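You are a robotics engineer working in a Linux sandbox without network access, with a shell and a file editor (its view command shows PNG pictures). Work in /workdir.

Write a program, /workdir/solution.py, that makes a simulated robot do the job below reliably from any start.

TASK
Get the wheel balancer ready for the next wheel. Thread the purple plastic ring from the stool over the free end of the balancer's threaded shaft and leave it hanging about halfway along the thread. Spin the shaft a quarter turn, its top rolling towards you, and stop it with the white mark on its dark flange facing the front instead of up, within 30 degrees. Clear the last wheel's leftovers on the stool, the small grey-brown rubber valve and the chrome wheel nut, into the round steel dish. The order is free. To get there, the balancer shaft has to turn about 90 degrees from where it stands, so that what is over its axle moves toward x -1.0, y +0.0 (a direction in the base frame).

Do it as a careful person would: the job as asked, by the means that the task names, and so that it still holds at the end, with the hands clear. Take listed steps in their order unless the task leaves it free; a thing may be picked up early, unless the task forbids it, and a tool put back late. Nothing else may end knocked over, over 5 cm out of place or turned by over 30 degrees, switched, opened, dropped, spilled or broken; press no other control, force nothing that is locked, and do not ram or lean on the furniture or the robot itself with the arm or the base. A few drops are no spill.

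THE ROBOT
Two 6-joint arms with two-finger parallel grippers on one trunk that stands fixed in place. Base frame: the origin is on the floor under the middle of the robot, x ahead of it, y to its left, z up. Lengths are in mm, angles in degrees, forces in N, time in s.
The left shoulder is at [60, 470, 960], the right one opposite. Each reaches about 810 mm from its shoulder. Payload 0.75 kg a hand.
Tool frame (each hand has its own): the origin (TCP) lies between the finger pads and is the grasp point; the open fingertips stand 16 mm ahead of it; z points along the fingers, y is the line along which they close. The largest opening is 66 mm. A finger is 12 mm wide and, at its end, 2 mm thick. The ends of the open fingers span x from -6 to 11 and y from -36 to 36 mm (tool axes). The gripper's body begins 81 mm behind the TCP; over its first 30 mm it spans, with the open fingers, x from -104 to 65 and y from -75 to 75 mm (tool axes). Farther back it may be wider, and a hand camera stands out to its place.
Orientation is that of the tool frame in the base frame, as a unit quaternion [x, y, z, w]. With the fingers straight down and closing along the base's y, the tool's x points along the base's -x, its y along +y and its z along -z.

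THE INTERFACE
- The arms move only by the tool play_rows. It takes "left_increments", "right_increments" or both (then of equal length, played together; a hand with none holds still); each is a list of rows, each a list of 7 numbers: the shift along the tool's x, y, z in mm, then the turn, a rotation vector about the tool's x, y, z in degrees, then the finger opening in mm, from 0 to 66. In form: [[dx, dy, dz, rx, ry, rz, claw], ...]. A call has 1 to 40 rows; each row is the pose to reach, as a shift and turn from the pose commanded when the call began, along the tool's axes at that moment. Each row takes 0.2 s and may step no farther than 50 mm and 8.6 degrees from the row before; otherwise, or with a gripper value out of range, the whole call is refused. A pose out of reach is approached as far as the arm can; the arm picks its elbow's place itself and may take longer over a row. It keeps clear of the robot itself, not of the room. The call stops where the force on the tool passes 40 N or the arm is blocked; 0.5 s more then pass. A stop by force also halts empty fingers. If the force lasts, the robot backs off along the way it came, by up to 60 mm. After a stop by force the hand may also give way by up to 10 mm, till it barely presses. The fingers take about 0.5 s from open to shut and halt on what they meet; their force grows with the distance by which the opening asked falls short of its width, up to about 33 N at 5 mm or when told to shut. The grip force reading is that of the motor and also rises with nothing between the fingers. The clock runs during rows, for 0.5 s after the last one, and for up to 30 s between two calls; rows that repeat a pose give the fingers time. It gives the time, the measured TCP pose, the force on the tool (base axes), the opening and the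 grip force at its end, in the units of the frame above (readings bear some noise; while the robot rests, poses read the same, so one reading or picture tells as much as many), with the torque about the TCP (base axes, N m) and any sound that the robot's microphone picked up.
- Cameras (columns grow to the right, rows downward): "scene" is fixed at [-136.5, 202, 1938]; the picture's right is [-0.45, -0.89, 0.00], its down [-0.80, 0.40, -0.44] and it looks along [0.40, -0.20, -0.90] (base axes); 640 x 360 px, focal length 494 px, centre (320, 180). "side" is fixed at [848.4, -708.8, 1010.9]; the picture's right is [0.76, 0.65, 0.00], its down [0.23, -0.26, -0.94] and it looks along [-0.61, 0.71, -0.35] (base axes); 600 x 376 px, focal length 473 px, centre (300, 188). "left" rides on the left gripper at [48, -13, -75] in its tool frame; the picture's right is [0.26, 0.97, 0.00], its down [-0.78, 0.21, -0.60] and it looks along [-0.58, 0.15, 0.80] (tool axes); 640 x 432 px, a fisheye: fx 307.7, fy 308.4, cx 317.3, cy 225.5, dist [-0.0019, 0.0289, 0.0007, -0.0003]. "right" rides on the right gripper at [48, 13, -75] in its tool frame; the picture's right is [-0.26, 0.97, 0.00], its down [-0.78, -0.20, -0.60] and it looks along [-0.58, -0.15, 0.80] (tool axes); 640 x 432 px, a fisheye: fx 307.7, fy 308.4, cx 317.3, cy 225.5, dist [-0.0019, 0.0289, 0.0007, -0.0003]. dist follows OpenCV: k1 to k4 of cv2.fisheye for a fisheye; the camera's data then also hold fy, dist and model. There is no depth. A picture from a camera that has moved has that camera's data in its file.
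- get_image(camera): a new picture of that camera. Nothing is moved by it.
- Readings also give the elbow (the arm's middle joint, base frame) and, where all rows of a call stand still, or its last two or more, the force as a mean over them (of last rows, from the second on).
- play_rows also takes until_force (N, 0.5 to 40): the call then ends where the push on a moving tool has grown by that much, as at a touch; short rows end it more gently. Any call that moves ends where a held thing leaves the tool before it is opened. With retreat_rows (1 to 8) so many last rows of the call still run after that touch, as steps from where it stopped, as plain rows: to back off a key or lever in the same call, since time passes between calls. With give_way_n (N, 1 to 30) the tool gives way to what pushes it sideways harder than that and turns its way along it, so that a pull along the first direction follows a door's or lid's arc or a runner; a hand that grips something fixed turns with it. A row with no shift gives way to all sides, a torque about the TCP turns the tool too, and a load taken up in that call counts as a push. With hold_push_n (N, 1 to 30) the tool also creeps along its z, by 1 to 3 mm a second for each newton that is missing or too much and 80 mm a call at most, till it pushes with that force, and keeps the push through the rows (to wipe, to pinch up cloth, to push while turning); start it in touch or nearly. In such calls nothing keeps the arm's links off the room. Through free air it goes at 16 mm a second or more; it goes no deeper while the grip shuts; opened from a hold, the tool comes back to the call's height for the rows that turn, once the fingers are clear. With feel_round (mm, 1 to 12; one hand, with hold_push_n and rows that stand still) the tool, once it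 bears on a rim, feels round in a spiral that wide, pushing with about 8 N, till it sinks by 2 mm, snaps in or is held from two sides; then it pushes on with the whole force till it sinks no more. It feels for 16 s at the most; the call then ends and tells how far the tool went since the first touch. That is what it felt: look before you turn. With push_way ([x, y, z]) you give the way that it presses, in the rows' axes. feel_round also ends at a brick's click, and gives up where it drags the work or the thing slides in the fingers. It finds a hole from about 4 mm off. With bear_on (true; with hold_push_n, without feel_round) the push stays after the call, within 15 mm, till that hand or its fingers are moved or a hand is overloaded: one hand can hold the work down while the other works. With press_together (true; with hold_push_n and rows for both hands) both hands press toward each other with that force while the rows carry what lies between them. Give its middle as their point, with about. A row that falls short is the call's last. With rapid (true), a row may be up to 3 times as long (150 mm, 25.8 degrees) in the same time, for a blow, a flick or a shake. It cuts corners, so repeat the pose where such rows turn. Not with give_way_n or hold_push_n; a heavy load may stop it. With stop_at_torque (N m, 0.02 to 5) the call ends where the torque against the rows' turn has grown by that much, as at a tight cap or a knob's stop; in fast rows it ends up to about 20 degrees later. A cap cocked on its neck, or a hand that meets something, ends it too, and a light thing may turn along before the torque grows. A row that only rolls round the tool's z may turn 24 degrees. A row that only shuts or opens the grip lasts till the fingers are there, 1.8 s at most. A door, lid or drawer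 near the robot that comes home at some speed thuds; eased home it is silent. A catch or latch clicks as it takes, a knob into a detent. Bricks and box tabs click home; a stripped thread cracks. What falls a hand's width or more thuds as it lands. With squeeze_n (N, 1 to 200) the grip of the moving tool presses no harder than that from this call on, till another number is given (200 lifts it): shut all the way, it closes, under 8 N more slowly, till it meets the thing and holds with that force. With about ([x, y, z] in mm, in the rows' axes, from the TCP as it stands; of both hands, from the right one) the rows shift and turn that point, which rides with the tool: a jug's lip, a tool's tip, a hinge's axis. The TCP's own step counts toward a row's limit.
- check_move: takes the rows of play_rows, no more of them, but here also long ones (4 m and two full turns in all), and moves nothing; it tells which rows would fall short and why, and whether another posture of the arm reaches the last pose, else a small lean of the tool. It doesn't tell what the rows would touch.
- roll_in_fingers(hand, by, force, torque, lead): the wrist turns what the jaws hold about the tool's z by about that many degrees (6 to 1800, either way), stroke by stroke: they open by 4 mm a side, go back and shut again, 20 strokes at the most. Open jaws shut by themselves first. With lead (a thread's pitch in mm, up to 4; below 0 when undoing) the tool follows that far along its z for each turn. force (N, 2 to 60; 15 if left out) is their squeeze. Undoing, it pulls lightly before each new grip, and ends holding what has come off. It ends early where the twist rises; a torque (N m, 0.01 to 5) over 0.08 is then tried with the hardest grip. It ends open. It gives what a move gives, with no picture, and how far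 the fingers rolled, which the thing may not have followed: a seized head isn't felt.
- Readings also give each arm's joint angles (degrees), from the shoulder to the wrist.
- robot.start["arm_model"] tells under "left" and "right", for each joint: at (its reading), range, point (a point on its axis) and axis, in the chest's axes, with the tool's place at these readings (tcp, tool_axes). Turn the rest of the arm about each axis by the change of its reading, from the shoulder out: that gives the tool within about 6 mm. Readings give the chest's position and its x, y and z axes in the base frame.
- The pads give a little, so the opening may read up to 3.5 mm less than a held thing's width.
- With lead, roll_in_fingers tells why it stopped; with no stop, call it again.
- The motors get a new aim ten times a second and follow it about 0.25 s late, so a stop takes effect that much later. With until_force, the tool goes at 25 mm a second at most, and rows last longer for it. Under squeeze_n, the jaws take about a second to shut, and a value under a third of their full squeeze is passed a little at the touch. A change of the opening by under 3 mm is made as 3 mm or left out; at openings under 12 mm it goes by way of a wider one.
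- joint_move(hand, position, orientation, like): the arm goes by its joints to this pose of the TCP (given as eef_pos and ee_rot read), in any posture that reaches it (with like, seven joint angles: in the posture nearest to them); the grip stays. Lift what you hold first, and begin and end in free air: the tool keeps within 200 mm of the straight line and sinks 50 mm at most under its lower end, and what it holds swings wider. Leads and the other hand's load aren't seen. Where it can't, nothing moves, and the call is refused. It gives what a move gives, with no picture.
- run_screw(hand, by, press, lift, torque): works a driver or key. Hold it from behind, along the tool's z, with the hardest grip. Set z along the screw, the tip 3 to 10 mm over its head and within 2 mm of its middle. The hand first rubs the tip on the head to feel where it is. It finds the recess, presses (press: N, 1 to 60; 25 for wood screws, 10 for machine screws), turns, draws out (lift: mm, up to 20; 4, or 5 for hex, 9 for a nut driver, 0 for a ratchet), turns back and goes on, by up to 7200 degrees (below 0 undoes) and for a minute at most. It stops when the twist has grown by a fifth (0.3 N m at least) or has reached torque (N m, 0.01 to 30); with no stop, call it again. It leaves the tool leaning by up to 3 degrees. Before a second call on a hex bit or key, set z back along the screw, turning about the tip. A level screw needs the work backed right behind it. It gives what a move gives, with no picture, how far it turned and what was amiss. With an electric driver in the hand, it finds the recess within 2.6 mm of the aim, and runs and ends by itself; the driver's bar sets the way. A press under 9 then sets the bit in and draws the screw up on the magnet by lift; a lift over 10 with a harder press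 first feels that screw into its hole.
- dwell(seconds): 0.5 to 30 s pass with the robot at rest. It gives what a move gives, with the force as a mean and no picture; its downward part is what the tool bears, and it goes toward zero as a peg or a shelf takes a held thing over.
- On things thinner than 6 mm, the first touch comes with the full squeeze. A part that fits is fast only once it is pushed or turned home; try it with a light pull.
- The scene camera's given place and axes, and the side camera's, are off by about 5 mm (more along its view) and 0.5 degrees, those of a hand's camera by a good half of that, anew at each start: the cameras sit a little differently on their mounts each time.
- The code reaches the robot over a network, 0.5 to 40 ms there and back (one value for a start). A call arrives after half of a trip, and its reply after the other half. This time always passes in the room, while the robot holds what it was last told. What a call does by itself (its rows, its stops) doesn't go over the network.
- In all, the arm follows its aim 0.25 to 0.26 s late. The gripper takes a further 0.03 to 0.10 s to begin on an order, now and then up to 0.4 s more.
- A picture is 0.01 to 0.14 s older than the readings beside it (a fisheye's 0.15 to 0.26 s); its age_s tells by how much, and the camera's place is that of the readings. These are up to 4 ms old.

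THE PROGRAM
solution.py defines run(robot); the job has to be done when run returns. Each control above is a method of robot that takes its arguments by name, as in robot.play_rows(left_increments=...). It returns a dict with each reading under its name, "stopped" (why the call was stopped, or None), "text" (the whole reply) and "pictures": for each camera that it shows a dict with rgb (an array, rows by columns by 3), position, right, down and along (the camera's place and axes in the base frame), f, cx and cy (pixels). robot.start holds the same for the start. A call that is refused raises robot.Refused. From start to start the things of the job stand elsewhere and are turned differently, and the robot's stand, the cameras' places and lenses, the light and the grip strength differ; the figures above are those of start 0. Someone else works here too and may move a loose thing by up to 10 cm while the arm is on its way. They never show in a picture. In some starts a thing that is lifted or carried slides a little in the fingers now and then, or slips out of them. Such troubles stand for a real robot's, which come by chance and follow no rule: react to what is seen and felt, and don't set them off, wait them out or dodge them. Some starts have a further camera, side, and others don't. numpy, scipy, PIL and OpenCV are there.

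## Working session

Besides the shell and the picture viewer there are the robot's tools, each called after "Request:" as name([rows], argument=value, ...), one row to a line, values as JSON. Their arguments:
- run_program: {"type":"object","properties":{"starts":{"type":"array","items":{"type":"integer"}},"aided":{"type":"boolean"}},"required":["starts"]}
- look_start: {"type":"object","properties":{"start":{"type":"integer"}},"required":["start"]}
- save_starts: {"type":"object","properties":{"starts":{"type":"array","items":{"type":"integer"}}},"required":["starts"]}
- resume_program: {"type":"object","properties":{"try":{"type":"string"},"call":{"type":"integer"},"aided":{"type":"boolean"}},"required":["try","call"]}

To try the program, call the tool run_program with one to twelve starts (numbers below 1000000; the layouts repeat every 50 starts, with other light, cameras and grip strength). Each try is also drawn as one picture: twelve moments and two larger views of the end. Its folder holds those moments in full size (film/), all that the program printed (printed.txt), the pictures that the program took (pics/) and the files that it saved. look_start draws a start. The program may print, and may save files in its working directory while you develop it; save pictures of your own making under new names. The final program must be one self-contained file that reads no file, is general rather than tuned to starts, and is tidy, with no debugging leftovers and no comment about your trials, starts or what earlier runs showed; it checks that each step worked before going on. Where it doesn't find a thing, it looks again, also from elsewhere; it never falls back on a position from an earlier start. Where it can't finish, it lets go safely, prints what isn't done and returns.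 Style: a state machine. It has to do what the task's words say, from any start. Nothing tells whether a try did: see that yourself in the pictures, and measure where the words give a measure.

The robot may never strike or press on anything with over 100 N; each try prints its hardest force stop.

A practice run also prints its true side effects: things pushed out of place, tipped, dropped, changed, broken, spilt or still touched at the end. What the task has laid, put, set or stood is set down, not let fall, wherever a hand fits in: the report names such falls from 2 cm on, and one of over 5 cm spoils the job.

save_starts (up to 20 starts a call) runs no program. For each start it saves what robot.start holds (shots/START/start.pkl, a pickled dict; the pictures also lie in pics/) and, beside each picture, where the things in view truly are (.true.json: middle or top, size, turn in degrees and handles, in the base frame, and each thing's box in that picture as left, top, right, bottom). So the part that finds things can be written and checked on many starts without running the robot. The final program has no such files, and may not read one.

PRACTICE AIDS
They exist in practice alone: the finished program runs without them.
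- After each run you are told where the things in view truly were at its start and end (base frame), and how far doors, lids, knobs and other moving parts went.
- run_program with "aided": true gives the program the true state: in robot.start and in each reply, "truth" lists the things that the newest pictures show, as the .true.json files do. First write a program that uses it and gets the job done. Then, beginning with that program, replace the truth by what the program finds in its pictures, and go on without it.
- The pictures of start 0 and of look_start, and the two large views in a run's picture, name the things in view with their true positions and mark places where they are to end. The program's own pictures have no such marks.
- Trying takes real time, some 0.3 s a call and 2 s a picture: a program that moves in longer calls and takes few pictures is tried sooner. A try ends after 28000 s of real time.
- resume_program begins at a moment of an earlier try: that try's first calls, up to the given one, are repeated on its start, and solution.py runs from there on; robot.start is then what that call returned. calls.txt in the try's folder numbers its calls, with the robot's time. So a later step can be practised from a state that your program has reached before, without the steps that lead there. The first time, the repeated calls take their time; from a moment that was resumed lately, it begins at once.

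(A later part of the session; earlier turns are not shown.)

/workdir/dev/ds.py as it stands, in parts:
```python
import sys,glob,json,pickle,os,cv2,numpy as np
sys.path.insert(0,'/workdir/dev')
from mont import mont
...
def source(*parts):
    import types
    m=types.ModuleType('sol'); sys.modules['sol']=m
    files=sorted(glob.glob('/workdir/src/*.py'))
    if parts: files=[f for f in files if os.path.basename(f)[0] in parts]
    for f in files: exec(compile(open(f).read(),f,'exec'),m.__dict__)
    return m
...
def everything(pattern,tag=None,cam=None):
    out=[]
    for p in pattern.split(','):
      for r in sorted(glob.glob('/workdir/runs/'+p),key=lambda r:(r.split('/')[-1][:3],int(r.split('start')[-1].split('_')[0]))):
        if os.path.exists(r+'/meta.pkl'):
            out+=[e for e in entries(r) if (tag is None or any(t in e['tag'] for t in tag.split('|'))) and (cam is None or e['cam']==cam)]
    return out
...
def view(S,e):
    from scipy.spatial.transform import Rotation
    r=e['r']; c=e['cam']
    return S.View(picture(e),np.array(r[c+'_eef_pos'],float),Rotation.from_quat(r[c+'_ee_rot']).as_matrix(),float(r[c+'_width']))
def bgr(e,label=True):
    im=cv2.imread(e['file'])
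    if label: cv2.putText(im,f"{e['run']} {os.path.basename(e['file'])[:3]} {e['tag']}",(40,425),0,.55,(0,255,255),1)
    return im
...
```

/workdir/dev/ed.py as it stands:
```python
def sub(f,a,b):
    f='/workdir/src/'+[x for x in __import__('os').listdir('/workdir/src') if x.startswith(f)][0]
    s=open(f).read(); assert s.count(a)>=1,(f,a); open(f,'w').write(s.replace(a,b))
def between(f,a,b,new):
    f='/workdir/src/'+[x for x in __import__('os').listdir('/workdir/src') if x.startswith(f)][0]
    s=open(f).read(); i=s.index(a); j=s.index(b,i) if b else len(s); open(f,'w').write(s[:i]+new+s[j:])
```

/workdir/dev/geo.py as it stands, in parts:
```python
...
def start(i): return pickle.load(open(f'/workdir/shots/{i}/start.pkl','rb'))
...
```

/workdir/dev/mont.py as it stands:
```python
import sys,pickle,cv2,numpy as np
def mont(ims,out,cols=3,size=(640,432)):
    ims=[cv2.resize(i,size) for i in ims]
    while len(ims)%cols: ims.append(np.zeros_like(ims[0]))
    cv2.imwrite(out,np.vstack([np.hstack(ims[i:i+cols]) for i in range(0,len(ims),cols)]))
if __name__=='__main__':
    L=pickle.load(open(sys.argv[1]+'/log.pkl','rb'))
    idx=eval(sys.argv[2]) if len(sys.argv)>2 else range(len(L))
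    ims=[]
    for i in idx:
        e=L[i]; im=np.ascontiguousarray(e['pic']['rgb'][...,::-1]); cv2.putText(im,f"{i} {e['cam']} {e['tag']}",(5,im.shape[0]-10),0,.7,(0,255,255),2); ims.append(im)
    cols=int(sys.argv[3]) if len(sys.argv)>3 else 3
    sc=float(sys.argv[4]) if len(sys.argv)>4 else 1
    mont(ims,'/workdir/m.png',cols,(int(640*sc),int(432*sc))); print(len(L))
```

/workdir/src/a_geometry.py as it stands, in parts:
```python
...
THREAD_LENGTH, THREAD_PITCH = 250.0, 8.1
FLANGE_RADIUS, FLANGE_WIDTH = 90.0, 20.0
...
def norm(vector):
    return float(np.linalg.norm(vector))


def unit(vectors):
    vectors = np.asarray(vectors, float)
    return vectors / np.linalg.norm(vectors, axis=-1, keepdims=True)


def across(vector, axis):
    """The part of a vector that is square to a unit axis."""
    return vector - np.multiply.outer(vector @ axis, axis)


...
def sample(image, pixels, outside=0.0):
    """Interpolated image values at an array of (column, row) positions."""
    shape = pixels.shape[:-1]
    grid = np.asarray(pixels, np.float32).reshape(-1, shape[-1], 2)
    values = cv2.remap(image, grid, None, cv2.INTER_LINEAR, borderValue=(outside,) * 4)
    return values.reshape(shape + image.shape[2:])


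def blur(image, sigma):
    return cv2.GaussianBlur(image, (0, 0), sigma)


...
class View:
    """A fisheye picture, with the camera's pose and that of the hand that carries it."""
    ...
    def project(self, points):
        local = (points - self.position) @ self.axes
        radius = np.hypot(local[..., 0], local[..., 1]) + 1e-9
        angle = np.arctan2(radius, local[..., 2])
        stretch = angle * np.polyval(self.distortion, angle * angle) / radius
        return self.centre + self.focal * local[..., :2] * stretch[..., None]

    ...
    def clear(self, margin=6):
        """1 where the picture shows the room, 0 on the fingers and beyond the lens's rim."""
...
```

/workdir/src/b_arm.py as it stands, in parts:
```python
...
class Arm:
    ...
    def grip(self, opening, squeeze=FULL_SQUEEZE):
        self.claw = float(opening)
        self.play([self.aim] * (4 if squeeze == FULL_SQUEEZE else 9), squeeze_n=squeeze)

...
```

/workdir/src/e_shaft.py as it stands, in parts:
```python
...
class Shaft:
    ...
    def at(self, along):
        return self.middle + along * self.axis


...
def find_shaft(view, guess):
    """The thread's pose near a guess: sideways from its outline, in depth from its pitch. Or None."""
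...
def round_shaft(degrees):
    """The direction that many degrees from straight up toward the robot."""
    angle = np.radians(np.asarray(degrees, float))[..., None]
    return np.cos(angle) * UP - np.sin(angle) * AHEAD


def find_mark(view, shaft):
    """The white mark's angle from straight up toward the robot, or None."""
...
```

View /workdir/m.png

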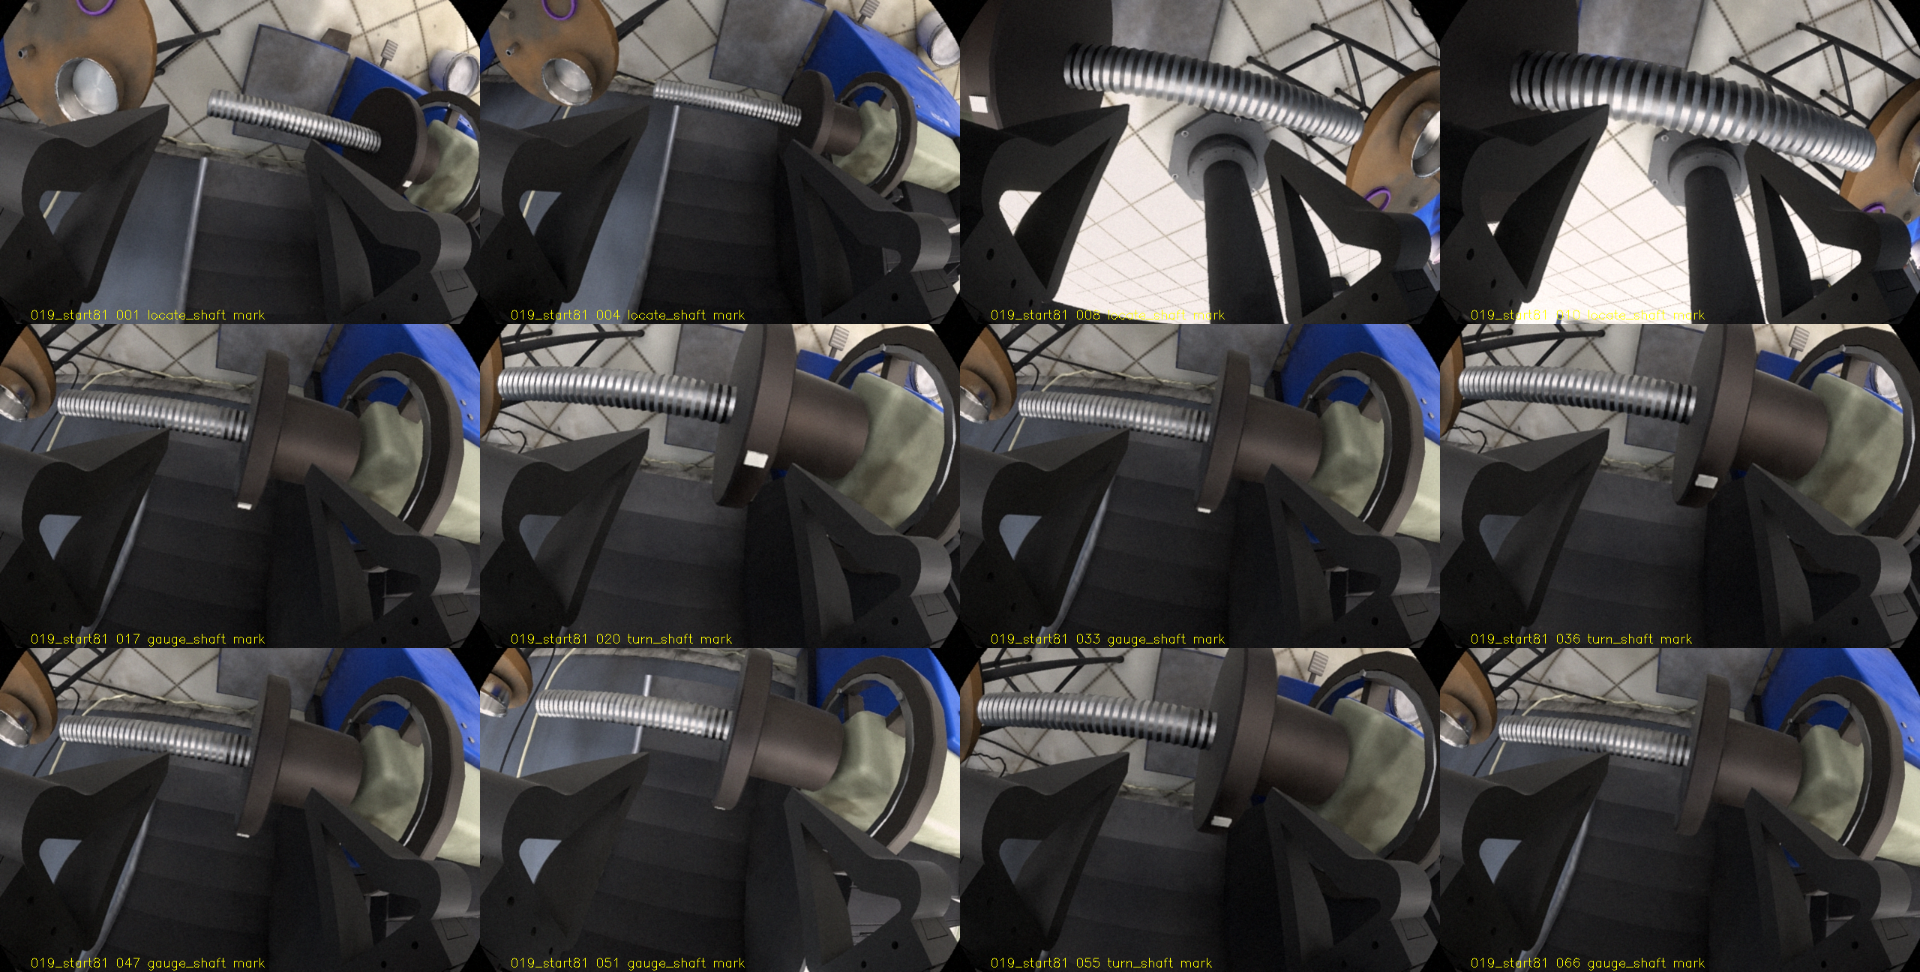

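```bash
cd /workdir; cat > dev/t_y.py <<'E'
import glob,re,sys,pickle,numpy as np
for r in sorted(glob.glob('/workdir/runs/01[4-9]_*')+glob.glob('/workdir/runs/02*')):
    try: L=open(r+'/log.txt').read().split('\n')
    except: continue
    ys=[];tag='';grip=None;after=None;n=0
    for l in L:
        m=re.search(r'LOOK \w+ (\w+)',l)
        if m: tag=m.group(1)
        m=re.search(r'find_shaft Shaft\(middle=\(\[([^\]]*)\]',l)
        if m and grip is None: ys.append((tag[0],[float(v) for v in m.group(1).split(',')]))
        m=re.search(r' l at \[([^\]]*)\]',l)
        if m:
            p=[float(v) for v in m.group(1).split()]
            if grip is None: last=p
            elif after is None: after=p
        if ' l grip 0' in l and grip is None: grip=last
    if not ys: continue
    ref=ys[2][1][1] if len(ys)>2 else 0
    print(r.split('/')[-1],f'{ref:6.1f}',' '.join(f'{t}{v[1]-ref:6.1f}' for t,v in ys[:5]),' grip',None if grip is None else f'{grip[1]-135-ref:5.1f}',' after',None if after is None else f'{after[1]-135-ref:5.1f}')
E
python3 dev/t_y.py
```

```text
014_start0   89.6 l   1.5 l   2.5 l   0.0 g  -3.3 t  11.7  grip  13.0  after   0.5
014_start1   93.9 l  -5.1 l  -0.2 l   0.0 g -13.2 t  11.7  grip   9.2  after  -2.4
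014_start10  249.7 l  16.3 l   3.5 l   0.0 g  -1.2 t  -8.8  grip -13.0  after  -5.0
014_start11  142.2 l -11.0 l  -2.0 l   0.0 g  -8.2 t  -4.4  grip  -2.9  after  -1.8
014_start3  197.5 l  -2.2 l  -4.2 l   0.0 g  11.0 t   0.9  grip   8.5  after  -0.6
014_start7  154.0 l  -2.0 l  11.4 l   0.0 g -36.1 t   1.8  grip  -9.4  after -12.1
014_start8   96.8 l  -3.2 l   1.8 l   0.0 g  -3.4 t  -7.6  grip  -4.1  after  -2.3
014_start9  145.7 l   0.0 l   1.9 l   0.0 g   3.0 t   6.3  grip   7.8  after  -1.4
017_start57  152.3 l  -4.2 l  13.5 l   0.0 g -23.7 t   5.4  grip  -6.9  after -11.0
017_start62  242.6 l   1.2 l   4.2 l   0.0 g  -1.1 t  12.1  grip  13.3  after   1.0
017_start63   98.0 l   3.0 l   6.4 l   0.0 g  -6.4 t   5.0  grip   0.2  after  -4.2
017_start64  140.6 l -15.1 l  -2.2 l   0.0 g -13.0 t  14.8  grip  17.9  after  -1.3
017_start65  140.8 l  -3.2 l   7.6 l   0.0 g  -9.2 t  12.0  grip   8.0  after  -0.1
017_start66  201.5 l   9.2 l   1.6 l   0.0 g   5.0 t  29.7  grip -17.8  after  -4.5
017_start71  190.8 l -19.0 l  -3.0 l   0.0 g  -9.7 t  -1.3  grip   3.7  after   0.3
017_start72  207.9 l  23.9 l   2.8 l   0.0 g  11.5 t -17.6  grip -20.7  after  -6.8
017_start73  193.2 l  -6.4 l   4.2 l   0.0 g -13.9 t   3.2  grip   3.6  after  -2.1
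017_start74  148.1 l   9.2 l   5.0 l   0.0 g  10.6 t  31.0  grip  -3.8  after  -2.1
018_start57  210.4 l -60.3 l -45.8 l   0.0 g -86.3 t -47.7  grip -54.2  after -69.5
018_start66  202.6 l   8.2 l   0.6 l   0.0 g   3.6 t   4.4  grip   9.1  after  -5.9
018_start74  148.4 l   9.9 l   3.6 l   0.0 g   9.2 t   4.3  grip  11.3  after  -2.3
018_start75  152.4 l   8.1 l   3.6 l   0.0 g   4.9 t   1.9  grip   8.2  after  -4.2
018_start76  206.0 l -26.9 l  -2.9 l   0.0 g -27.1 t  -8.1  grip -25.3  after -14.1
018_start77  150.4 l   5.8 l   1.7 l   0.0 g   5.4 t   1.0  grip   5.6  after  -2.7
018_start78  248.8 l   2.5 l   9.6 l   0.0 g  -5.3 t   7.5  grip   5.6  after  -6.4
018_start79  152.8 l  13.9 l   1.1 l   0.0 g  13.7 t   3.0  grip  15.3  after  -2.9
019_start80  197.1 l   4.5 l   2.9 l   0.0 g  -4.9 t   5.4  grip   6.5  after  -4.5
019_start81  204.4 l  18.4 l  -1.1 l   0.0 g   9.5 t  -1.0  grip -394.1  after -281.7
019_start82  144.6 l  -2.8 l   3.1 l   0.0 g  -3.3 t   3.8  grip  -0.9  after  -2.3
019_start83  153.9 l   8.9 l   2.7 l   0.0 g  14.9 t   2.6  grip   8.9  after  -3.6
019_start84  198.3 l  -3.2 l   0.6 l   0.0 g  30.5 t  -8.7  grip   2.5  after   1.5
019_start85  147.1 l   2.9 l   2.6 l   0.0 g  -6.4 t   7.2  grip   4.4  after  -3.0
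019_start86  144.4 l  -8.5 l   0.4 l   0.0 g  25.1 t  -2.9  grip  -4.9  after   2.8
019_start87   95.1 l  -1.9 l  -2.1 l   0.0 g   8.2 t  -0.4  grip  -0.7  after  -1.4
019_start88   89.2 l -15.5 l  -3.6 l   0.0 g   4.4 t  -4.1  grip -15.0  after   1.3
019_start89  192.8 l -17.5 l   1.5 l   0.0 g -19.7 t   0.1  grip -15.1  after  -3.9
019_start90  152.0 l   5.2 l   2.9 l   0.0 g   7.7 t   2.7  grip   5.9  after  -4.4
019_start91  244.8 l  -8.5 l   5.5 l   0.0 g -12.3 t   7.2  grip  -7.8  after  -3.3
```

```bash
cd /workdir; grep -n "find_hanging\|find_mark\|gauge" runs/019_start84/log.txt; grep -n "find_ring\|survey" runs/019_start87/log.txt | head -30; python3 - <<'E'
import sys; sys.path.insert(0,'dev')
from ds import *
E=everything('019_start84','gauge')[-1:]+everything('019_start87','survey')[:4]+everything('019_start87','pick wheel')[-1:]
mont([bgr(e) for e in E],'/workdir/m.png',3,(640,432))
E
```

```text
12:14 LOOK left gauge_shaft mark  {}
14:      find_mark -0.8732318685386531  0.0s
15:      find_hanging_ring None  0.0s
26:28 LOOK left gauge_shaft mark  {}
28:      find_mark 89.52677580765786  0.0s
29:      find_hanging_ring None  0.0s
105:83 LOOK left gauge_shaft ring  {}
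107:      find_mark 90.16339558002545  0.0s
108:      find_hanging_ring None  0.0s
31:30 LOOK right survey_stool ring  {}
32:33 LOOK right survey_stool ring  {}
35:      find_ring None  0.0s
38:36 LOOK right survey_stool ring  {}
41:      find_ring None  0.0s
44:39 LOOK right survey_stool ring  {}
47:      find_ring None  0.0s
50:42 LOOK right survey_stool ring  {}
53:      find_ring None  0.0s
57:45 LOOK right survey_stool ring  {}
60:      find_ring None  0.0s
66:53 LOOK right survey_stool ring  {}
69:      find_ring None  0.0s
72:56 LOOK right survey_stool ring  {}
75:      find_ring None  0.0s
79:59 LOOK right survey_stool ring  {}
82:      find_ring None  0.0s
85:62 LOOK right survey_stool ring  {}
88:      find_ring None  0.0s
91:65 LOOK right survey_stool ring  {}
94:      find_ring None  0.0s
98:70 LOOK right survey_stool ring  {}
101:      find_ring None  0.0s
104:73 LOOK right survey_stool ring  {}
107:      find_ring None  0.0s
110:76 LOOK right survey_stool ring  {}
113:      find_ring None  0.0s
116:79 LOOK right survey_stool ring  {}
119:      find_ring None  0.0s
123:82 LOOK right survey_stool ring  {}
```

View /workdir/m.png

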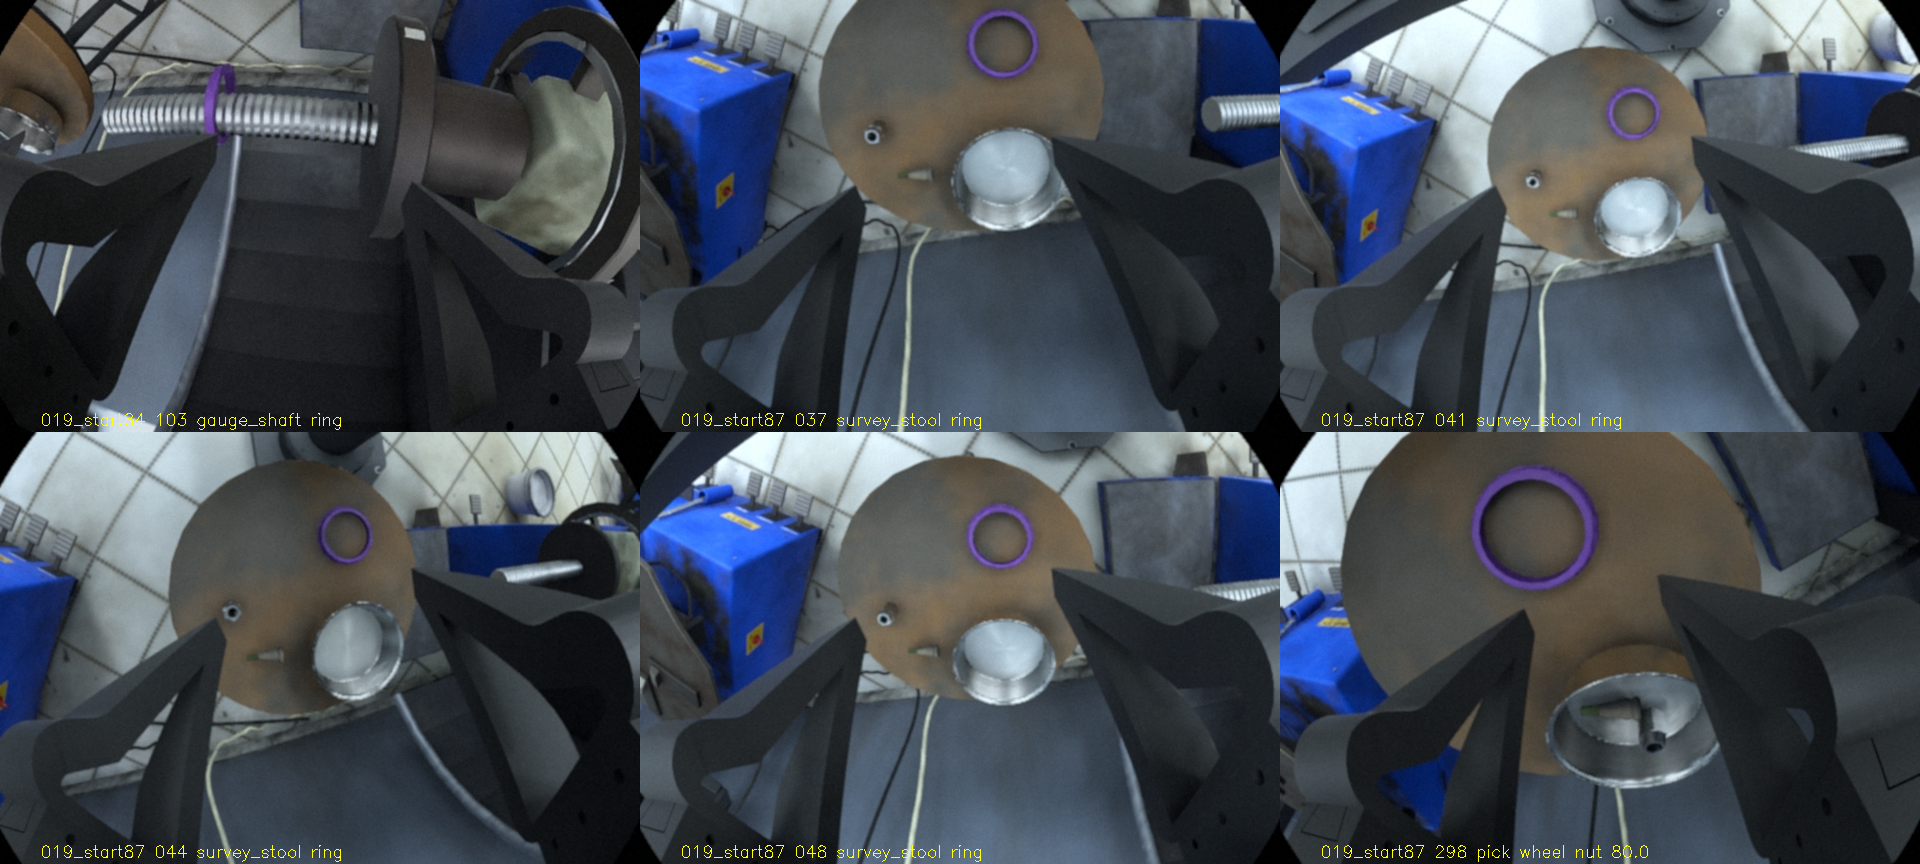

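```bash
cd /workdir; cat > dev/t_strip.py <<'E'
import sys; sys.path.insert(0,'/workdir/dev')
from ds import *
S=source()
E=everything(sys.argv[1],sys.argv[2],'left')
if len(sys.argv)>3: E=eval('E['+sys.argv[3]+']')
import re
def known(e):
    L=open('/workdir/runs/'+e['run']+'/log.txt').read()
    m=re.findall(r'find_shaft Shaft\(middle=\(\[([^\]]*)\]',L); p=np.array([[float(v) for v in k.split(',')] for k in m[:3]])
    return np.array([p[2,0],np.median(p[:,1]),p[2,2]])
ims=[]
for e in E:
    v=view(S,e); v.position+=v.tool_axes@e['mount']
    sh=S.find_shaft(v,known(e))
    if sh is None: continue
    fl=sh.at(135); ang=np.arange(-90,200,np.degrees(1/90))
    out=S.unit(S.across(S.round_shaft(ang),sh.axis))[:,None]
    P=fl+92*out+np.arange(-45,46.)[:,None]*sh.axis
    im=S.sample(v.rgb,v.project(P)); facing=np.sum(S.unit(v.position-P)*out,-1)>0.1
    im=(255*(im/255)**0.7*np.where(facing,1,0.6)[...,None])[30:400,:,::-1].astype(np.uint8).copy()
    m=S.find_mark(v,sh)
    if m is not None:
        m=getattr(m,'angle',m); r=int(np.argmin(abs(ang-m)))-30; cv2.line(im,(0,r),(8,r),(0,255,0),1)
    cv2.putText(im,e['run'][1:3]+' '+e['run'][9:]+' '+os.path.basename(e['file'])[:3],(0,10),0,.35,(0,255,255),1)
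    ims.append(im)
mont(ims,'/workdir/m.png',min(len(ims),int(sys.argv[4]) if len(sys.argv)>4 else 12),(int(91*1.7),int(370*1.7)) if len(ims)<=24 else (91,370))
E
python3 dev/t_strip.py '019_start81' 'gauge|turn' :24
```

```text
(no output)
```

View /workdir/m.png

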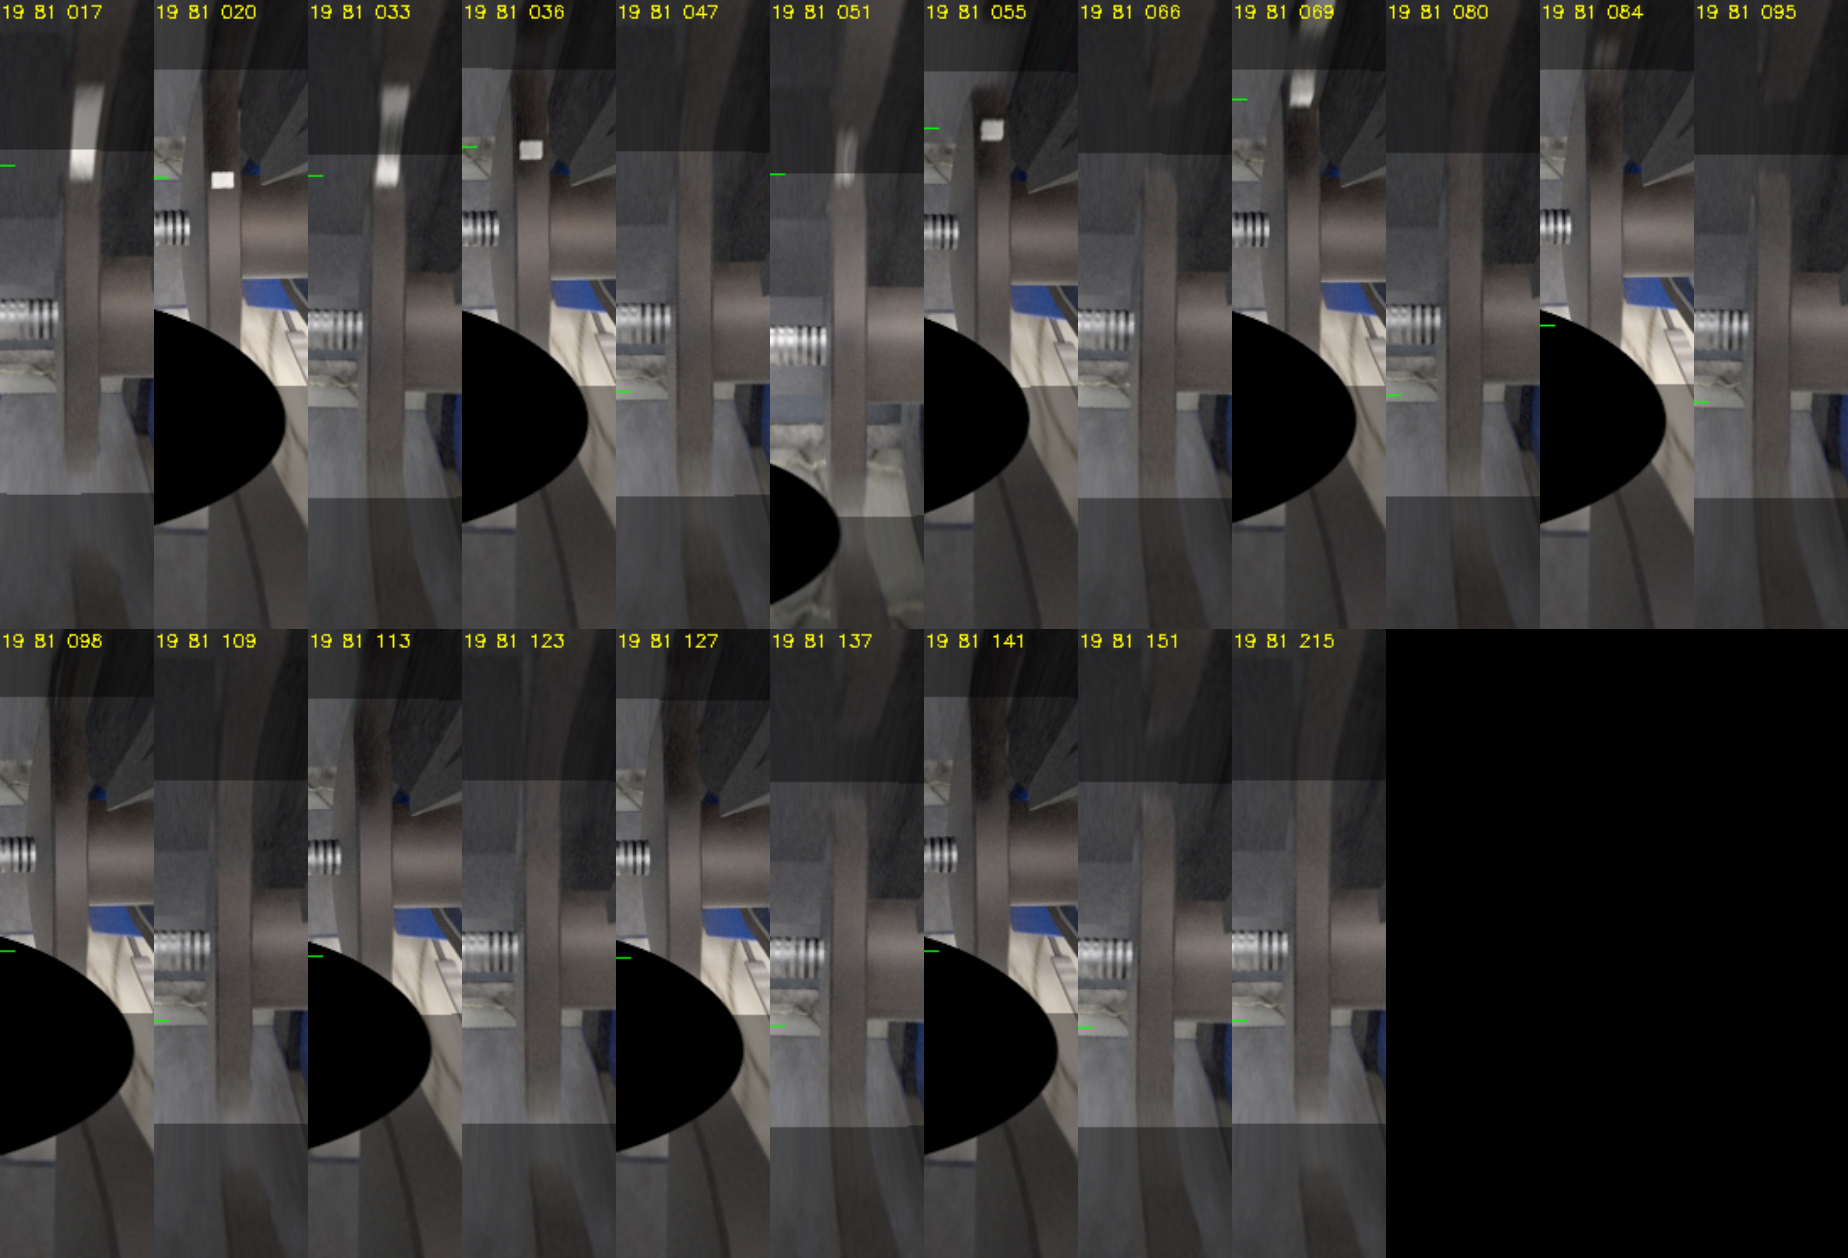

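```bash
cd /workdir; python3 - <<'E'
import sys; sys.path.insert(0,'dev')
from ed import *
between('e','def find_mark(view, shaft):','def find_hanging_ring','''@dataclass
class Flange:
    along: float  # From the thread's middle to the rim's middle.
    mark: float  # Degrees from straight up toward the robot; None if the mark is not seen.
    score: float = 0.0
    contrast: float = 0.0


def find_flange(view, shaft):
    """The rim as an even band between two edges, and the white mark on it; or None."""
    angles = np.arange(-90, 200, np.degrees(1 / FLANGE_RADIUS))
    along = (THREAD_LENGTH + FLANGE_WIDTH) / 2 + np.arange(-50, 51.0)
    outward = unit(across(round_shaft(angles), shaft.axis))[:, None]
    points = shaft.at(along[:, None]) + (FLANGE_RADIUS + 1) * outward
    pixels = view.project(points)
    facing = np.sum(unit(view.position - points) * outward, axis=-1)
    seen = (sample(view.clear(3), pixels) > 0.99) & (facing > 0.2)
    colours = ndimage.gaussian_filter(np.log(sample(view.rgb, pixels) + 20), (2, 0.6, 0))
    steps = np.minimum(np.linalg.norm(np.gradient(colours, axis=1), axis=-1), 0.15)
    edges = np.sum(steps * seen, axis=0) / np.maximum(seen.sum(axis=0), 60)
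    half, sharpest = int(FLANGE_WIDTH / 2), ndimage.maximum_filter1d(edges, 3)
    bands = np.minimum(np.roll(sharpest, half), np.roll(sharpest, -half)) - ndimage.uniform_filter1d(edges, 13)
    middle = 2 * half + np.argmax(bands[2 * half:-2 * half])
    seen = seen[:, middle - half] & seen[:, middle + half]
    if not seen.any():
        return None
    light = colours.min(axis=-1)
    rim = light[:, middle - 3:middle + 4].mean(axis=1)
    flanks = [light[:, middle + side * half - 2:middle + side * half + 3].min(axis=1) for side in (-1, 1)]
    contrast = ndimage.uniform_filter1d(rim - np.max([*flanks, 0 * rim + np.median(rim[seen])], axis=0), 7) * seen
    mark = float(angles[np.argmax(contrast)]) if contrast.max() > 0.45 else None
    return Flange(float(along[middle]), mark, bands[middle], contrast.max())


''')
E
cat > dev/t_flange.py <<'E'
import sys,re; sys.path.insert(0,'/workdir/dev')
from ds import *
from multiprocessing import Pool
cv2.setNumThreads(1)
S=source()
E=[e for e in everything(sys.argv[1],'gauge|turn','left') if 'mount' in e]
def known(e):
    L=open('/workdir/runs/'+e['run']+'/log.txt').read()
    m=re.findall(r'find_shaft Shaft\(middle=\(\[([^\]]*)\]',L); p=np.array([[float(v) for v in k.split(',')] for k in m[:3]])
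    a=re.search(r' l grip 0[^\n]*\n\d+ +l at \[([^\]]*)\]',L)
    return np.array([p[2,0],np.median(p[:,1]),p[2,2]]), float(a.group(1).split()[1]) if a else np.nan
def one(e):
    v=view(S,e); v.position+=v.tool_axes@e['mount']; k,after=known(e)
    sh=S.find_shaft(v,k)
    if sh is None: return e,None,None,None
    return e,sh,S.find_flange(v,sh),(k,after)
with Pool(2) as p: R=p.map(one,E)
last=None
for e,sh,f,k in R:
    if e['run']!=last: print(); print(e['run'][1:3],e['run'][9:],end=': '); last=e['run']
    if f is None: print(e['tag'][0],'NONE',sh is None,end=' | '); continue
    print(e['tag'][0],f'{f.along-135:.0f} s{f.score*1000:.0f} m{"-" if f.mark is None else round(f.mark)} c{f.contrast*100:.0f}',f'dy {sh.at(f.along)[1]-k[1]:.0f}' if e['tag'][0]=='t' else '',end='| ')
E
python3 dev/t_flange.py '01[4-9]_*'
```

```text
14 0: g -1 s94 m2 c112 | t -11 s119 m-1 c96 dy -0| g -1 s94 m93 c102 | g -2 s98 m88 c103 | 
14 1: g 0 s88 m0 c109 | t -9 s126 m2 c89 dy 4| g 0 s88 m94 c89 | g -1 s102 m95 c102 | 
14 3: g 0 s117 m-3 c113 | t -10 s122 m0 c93 dy -10| g -2 s119 m83 c101 | g -2 s123 m83 c92 | 
14 7: g 2 s99 m5 c119 | t 2 s121 m-1 c92 dy 13| g 1 s97 m80 c106 | 
14 8: g -1 s98 m-9 c115 | t 1 s128 m-2 c87 dy -4| g -1 s84 m101 c109 | g -2 s100 m93 c108 | 
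14 9: g -2 s102 m-8 c109 | t -8 s106 m-2 c90 dy -0| g -2 s93 m91 c103 | g -3 s105 m91 c106 | 
14 10: g 1 s105 m-2 c113 | t 8 s132 m-2 c98 dy 5| g 2 s94 m91 c114 | g -5 s105 m93 c116 | 
14 11: g -1 s106 m-1 c119 | t 1 s119 m1 c103 dy -2| g -1 s106 m90 c85 | g -2 s116 m91 c95 | 
17 57: g -9 s98 m-3 c124 | t 0 s121 m0 c89 dy 14| g -8 s89 m97 c88 | g -7 s93 m97 c91 | 
17 62: g -1 s98 m0 c114 | t -12 s121 m0 c99 dy -1| g -1 s96 m90 c106 | g -1 s98 m91 c109 | 
17 63: g -8 s83 m-6 c112 | t -1 s123 m2 c88 dy 7| g -7 s75 m95 c87 | g -9 s76 m101 c92 | 
17 64: g 0 s106 m-3 c119 | t -18 s119 m0 c88 dy -2| g -1 s105 m88 c98 | g -1 s111 m88 c98 | 
17 65: g -1 s89 m-7 c118 | t -7 s113 m3 c88 dy 5| g -2 s91 m93 c89 | g -1 s82 m93 c92 | 
17 66: g -7 s98 m0 c114 | t -30 s116 m-2 c99 dy 4| g -6 s104 m- c20 | t 16 s115 m-14 c80 dy 2| g -5 s95 m78 c104 | g -6 s103 m81 c106 | 
17 71: g -2 s118 m-7 c106 | t -4 s99 m1 c81 dy -5| g -2 s127 m91 c91 | g -3 s122 m91 c88 | 
17 72: g -4 s108 m-7 c121 | t 13 s86 m- c22 dy 2| g -4 s107 m98 c98 | g -4 s102 m93 c90 | 
17 73: g -2 s113 m-5 c113 | t -1 s125 m2 c97 dy 4| g -2 s115 m93 c91 | g -3 s119 m94 c89 | 
17 74: g -6 s95 m-6 c127 | t 0 s116 m-2 c87 dy 3| g -7 s98 m- c15 | t NONE True | g -9 s103 m- c16 | g -6 s107 m- c20 | t 1 s124 m-16 c81 dy 1| g -8 s95 m86 c105 | g -8 s93 m85 c105 | 
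18 57: g -4 s108 m-2 c120 | t -1 s98 m- c15 dy 18| g -6 s101 m95 c113 | g -8 s99 m91 c106 | 
18 66: g -5 s101 m-6 c116 | t -4 s117 m- c26 dy 5| g -4 s103 m95 c89 | g -8 s102 m95 c91 | 
18 74: g -7 s102 m-7 c128 | t -3 s103 m- c16 dy 3| g -9 s87 m91 c106 | g -8 s85 m91 c104 | 
18 75: g -4 s98 m-7 c105 | t -1 s93 m- c18 dy 5| g -6 s94 m95 c92 | g -5 s98 m95 c93 | 
18 76: g -1 s124 m-2 c104 | t -1 s105 m- c14 dy 3| g -2 s126 m96 c95 | g -2 s122 m95 c95 | 
18 77: g 0 s103 m-7 c108 | t -5 s95 m- c15 dy -1| g 0 s100 m91 c102 | g 0 s95 m90 c101 | 
18 78: g -7 s88 m-7 c115 | t -2 s103 m- c23 dy 11| g -8 s91 m90 c106 | g -8 s92 m90 c107 | 
18 79: g -3 s95 m0 c117 | t -6 s101 m-3 c95 dy 0| g -5 s85 m88 c103 | g -5 s100 m91 c109 | 
19 80: g -3 s99 m0 c108 | t -2 s106 m- c20 dy 8| g -4 s92 m92 c109 | g -3 s96 m91 c108 | 
19 81: g 3 s97 m-9 c86 | t -4 s99 m-4 c96 dy nan| g 1 s89 m-8 c120 | t -4 s100 m-16 c72 dy nan| g 1 s100 m- c18 | g 2 s108 m- c35 | t -3 s93 m-23 c79 dy nan| g 2 s100 m- c19 | t -3 s100 m-37 c86 dy nan| g 1 s97 m- c21 | t -7 s99 m- c28 dy nan| g 1 s101 m- c19 | t -4 s97 m- c29 dy nan| g 2 s100 m- c18 | t -6 s98 m- c26 dy nan| g 2 s108 m- c18 | t -5 s91 m- c27 dy nan| g 1 s91 m- c19 | t -5 s93 m- c26 dy nan| g 1 s93 m- c18 | g 2 s102 m- c16 | 
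19 82: g -1 s112 m-2 c114 | t -3 s99 m- c11 dy 3| g -1 s105 m93 c102 | g -1 s107 m91 c97 | 
19 83: g -7 s94 m-6 c112 | t -4 s92 m- c17 dy 2| g -9 s89 m93 c94 | g -9 s92 m93 c90 | 
19 84: g -3 s107 m-11 c106 | t -3 s96 m-2 c73 dy -14| g -3 s108 m91 c87 | g -3 s93 m94 c85 | 
19 85: g 0 s109 m1 c108 | t -4 s101 m- c12 dy 5| g 0 s95 m99 c105 | g 0 s101 m94 c97 | 
19 86: g -4 s112 m- c23 | t -3 s97 m-2 c75 dy -11| g -4 s107 m90 c82 | g -4 s110 m90 c83 | 
19 87: g -1 s97 m-11 c104 | t -4 s94 m-2 c57 dy -4| g -2 s86 m94 c106 | 
19 88: g -2 s119 m-10 c116 | t -4 s92 m- c6 dy -10| g -2 s114 m87 c98 | g -1 s105 m87 c97 | 
19 89: g -1 s122 m-1 c111 | t 0 s107 m- c15 dy 4| g -1 s124 m95 c98 | g -2 s119 m91 c91 | 
19 90: g -6 s96 m-8 c116 | t -2 s99 m- c16 dy 5| g -5 s90 m95 c87 | g -7 s89 m100 c90 | 
19 91: g -2 s111 m-7 c116 | t -3 s112 m- c14 dy 7| g -1 s111 m94 c109 | g -2 s97 m95 c108 | 
```

```bash
cd /workdir; cat > dev/t_col.py <<'E'
import sys,re; sys.path.insert(0,'/workdir/dev')
from ds import *
from scipy.spatial.transform import Rotation
S=source()
V=[]
for i in range(50):
    s=pickle.load(open(f'/workdir/shots/{i}/start.pkl','rb'))
    for c in ('right','left'):
        V.append((f'{i}{c[0]}',S.View(s['pictures'][c],np.array(s[c+'_eef_pos']),Rotation.from_quat(s[c+'_ee_rot']).as_matrix(),s[c+'_width'])))
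seen=set()
for e in everything('01[7-9]_*','survey|take_ring'):
    if (e['run'],e['cam']) not in seen or e['run']=='019_start87' and len([1 for n,_ in V if '87' in n])<4: seen.add((e['run'],e['cam'])); V.append((e['run'][9:]+e['cam'][0],view(S,e)))
rows=[]
for n,v in V:
    rgb=S.blur(v.rgb,0.9); r,g,b=np.moveaxis(rgb,-1,0)
    m=np.zeros(r.shape,np.uint8); cv2.circle(m,(317,225),320,1,-1)
    fing=cv2.erode(((v.clear(0)==0)&(m>0)).astype(np.uint8),np.ones((15,15)))>0
    f=np.median((v.rgb+1)[fing]/(v.rgb[...,1:2]+1)[fing],axis=0); f=v.rgb[fing].mean(0); f/=f[1]
    lev=np.minimum(1.6*(r-g),b-g)/(r+g+b+20)
    w=rgb/f; r2,g2,b2=np.moveaxis(w,-1,0); lev2=np.minimum(1.6*(r2-g2),b2-g2)/(r2+g2+b2+20)
    core=cv2.erode((lev>0.07).astype(np.uint8),np.ones((3,3)))>0
    if core.sum()<40: continue
    near=cv2.dilate(core.astype(np.uint8),np.ones((15,15)))>0
    rows.append((n,f[0],f[2],np.median(lev[core]),np.median(lev2[core]),np.percentile(lev[~near],99.95),np.percentile(lev2[~near],99.95),*np.median(rgb[core],axis=0)))
rows.sort(key=lambda r:r[3])
for r in rows[:14]+rows[-8:]: print(r[0],' '.join(f'{x:.3f}' for x in r[1:7]),np.array(r[7:]))
A=np.array([r[1:7] for r in rows]); print(len(A)); print(np.percentile(A*100,[0,5,50,95,100],axis=0))
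E
python3 dev/t_col.py
```

```text
26r 0.835 1.130 0.097 0.175 0.015 0.024 [ 79.9  62.7 128.6]
87r 0.883 1.086 0.102 0.159 0.015 0.023 [ 71.2  54.8 108.7]
87r 0.876 1.101 0.108 0.161 0.019 0.024 [108.2  83.5 157.8]
87r 0.862 1.119 0.108 0.171 0.018 0.024 [ 92.1  69.8 141.4]
22l 0.874 1.127 0.113 0.166 0.015 0.022 [104.3  79.2 154.2]
87r 0.872 1.112 0.115 0.174 0.020 0.023 [105.7  79.9 159.3]
88r 0.931 1.065 0.118 0.153 0.018 0.022 [113.9  86.8 155.2]
43r 0.921 1.065 0.120 0.160 0.022 0.024 [113.2  86.  155.6]
31r 0.936 1.069 0.121 0.154 0.023 0.026 [101.9  78.  146.4]
10r 0.931 1.065 0.122 0.158 0.013 0.018 [115.3  85.6 158.5]
46r 0.944 1.042 0.123 0.149 0.024 0.026 [ 98.8  74.6 129.7]
34r 0.920 1.066 0.124 0.165 0.013 0.020 [118.   86.8 168.2]
12r 0.916 1.069 0.126 0.168 0.021 0.029 [ 85.5  62.4 125. ]
40l 0.905 1.087 0.127 0.176 0.017 0.020 [ 77.7  56.3 118.8]
77l 1.004 1.020 0.185 0.184 0.030 0.027 [158.8 100.9 209.6]
66l 0.992 1.030 0.188 0.194 0.023 0.022 [143.4  89.2 189.3]
28l 1.021 1.009 0.191 0.182 0.049 0.046 [ 91.7  57.7 114.7]
83l 1.009 1.000 0.193 0.189 0.024 0.023 [128.3  79.9 168.3]
82l 1.019 1.010 0.195 0.187 0.019 0.015 [113.9  71.  150.6]
74l 0.998 1.002 0.197 0.198 0.016 0.015 [122.7  76.4 163.1]
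81l 1.020 1.008 0.197 0.189 0.038 0.035 [134.4  82.9 173.1]
86l 1.039 0.999 0.204 0.189 0.033 0.032 [156.6  93.8 193.6]
118
[[ 83.5  98.8   9.7  14.9   0.9   1.4]
 [ 90.1 100.1  11.8  15.5   1.4   1.6]
 [ 96.7 104.6  15.4  17.1   2.1   2.2]
 [101.1 110.2  18.9  19.4   3.4   3.5]
 [103.9 113.1  20.4  20.3   4.9   4.6]]
```

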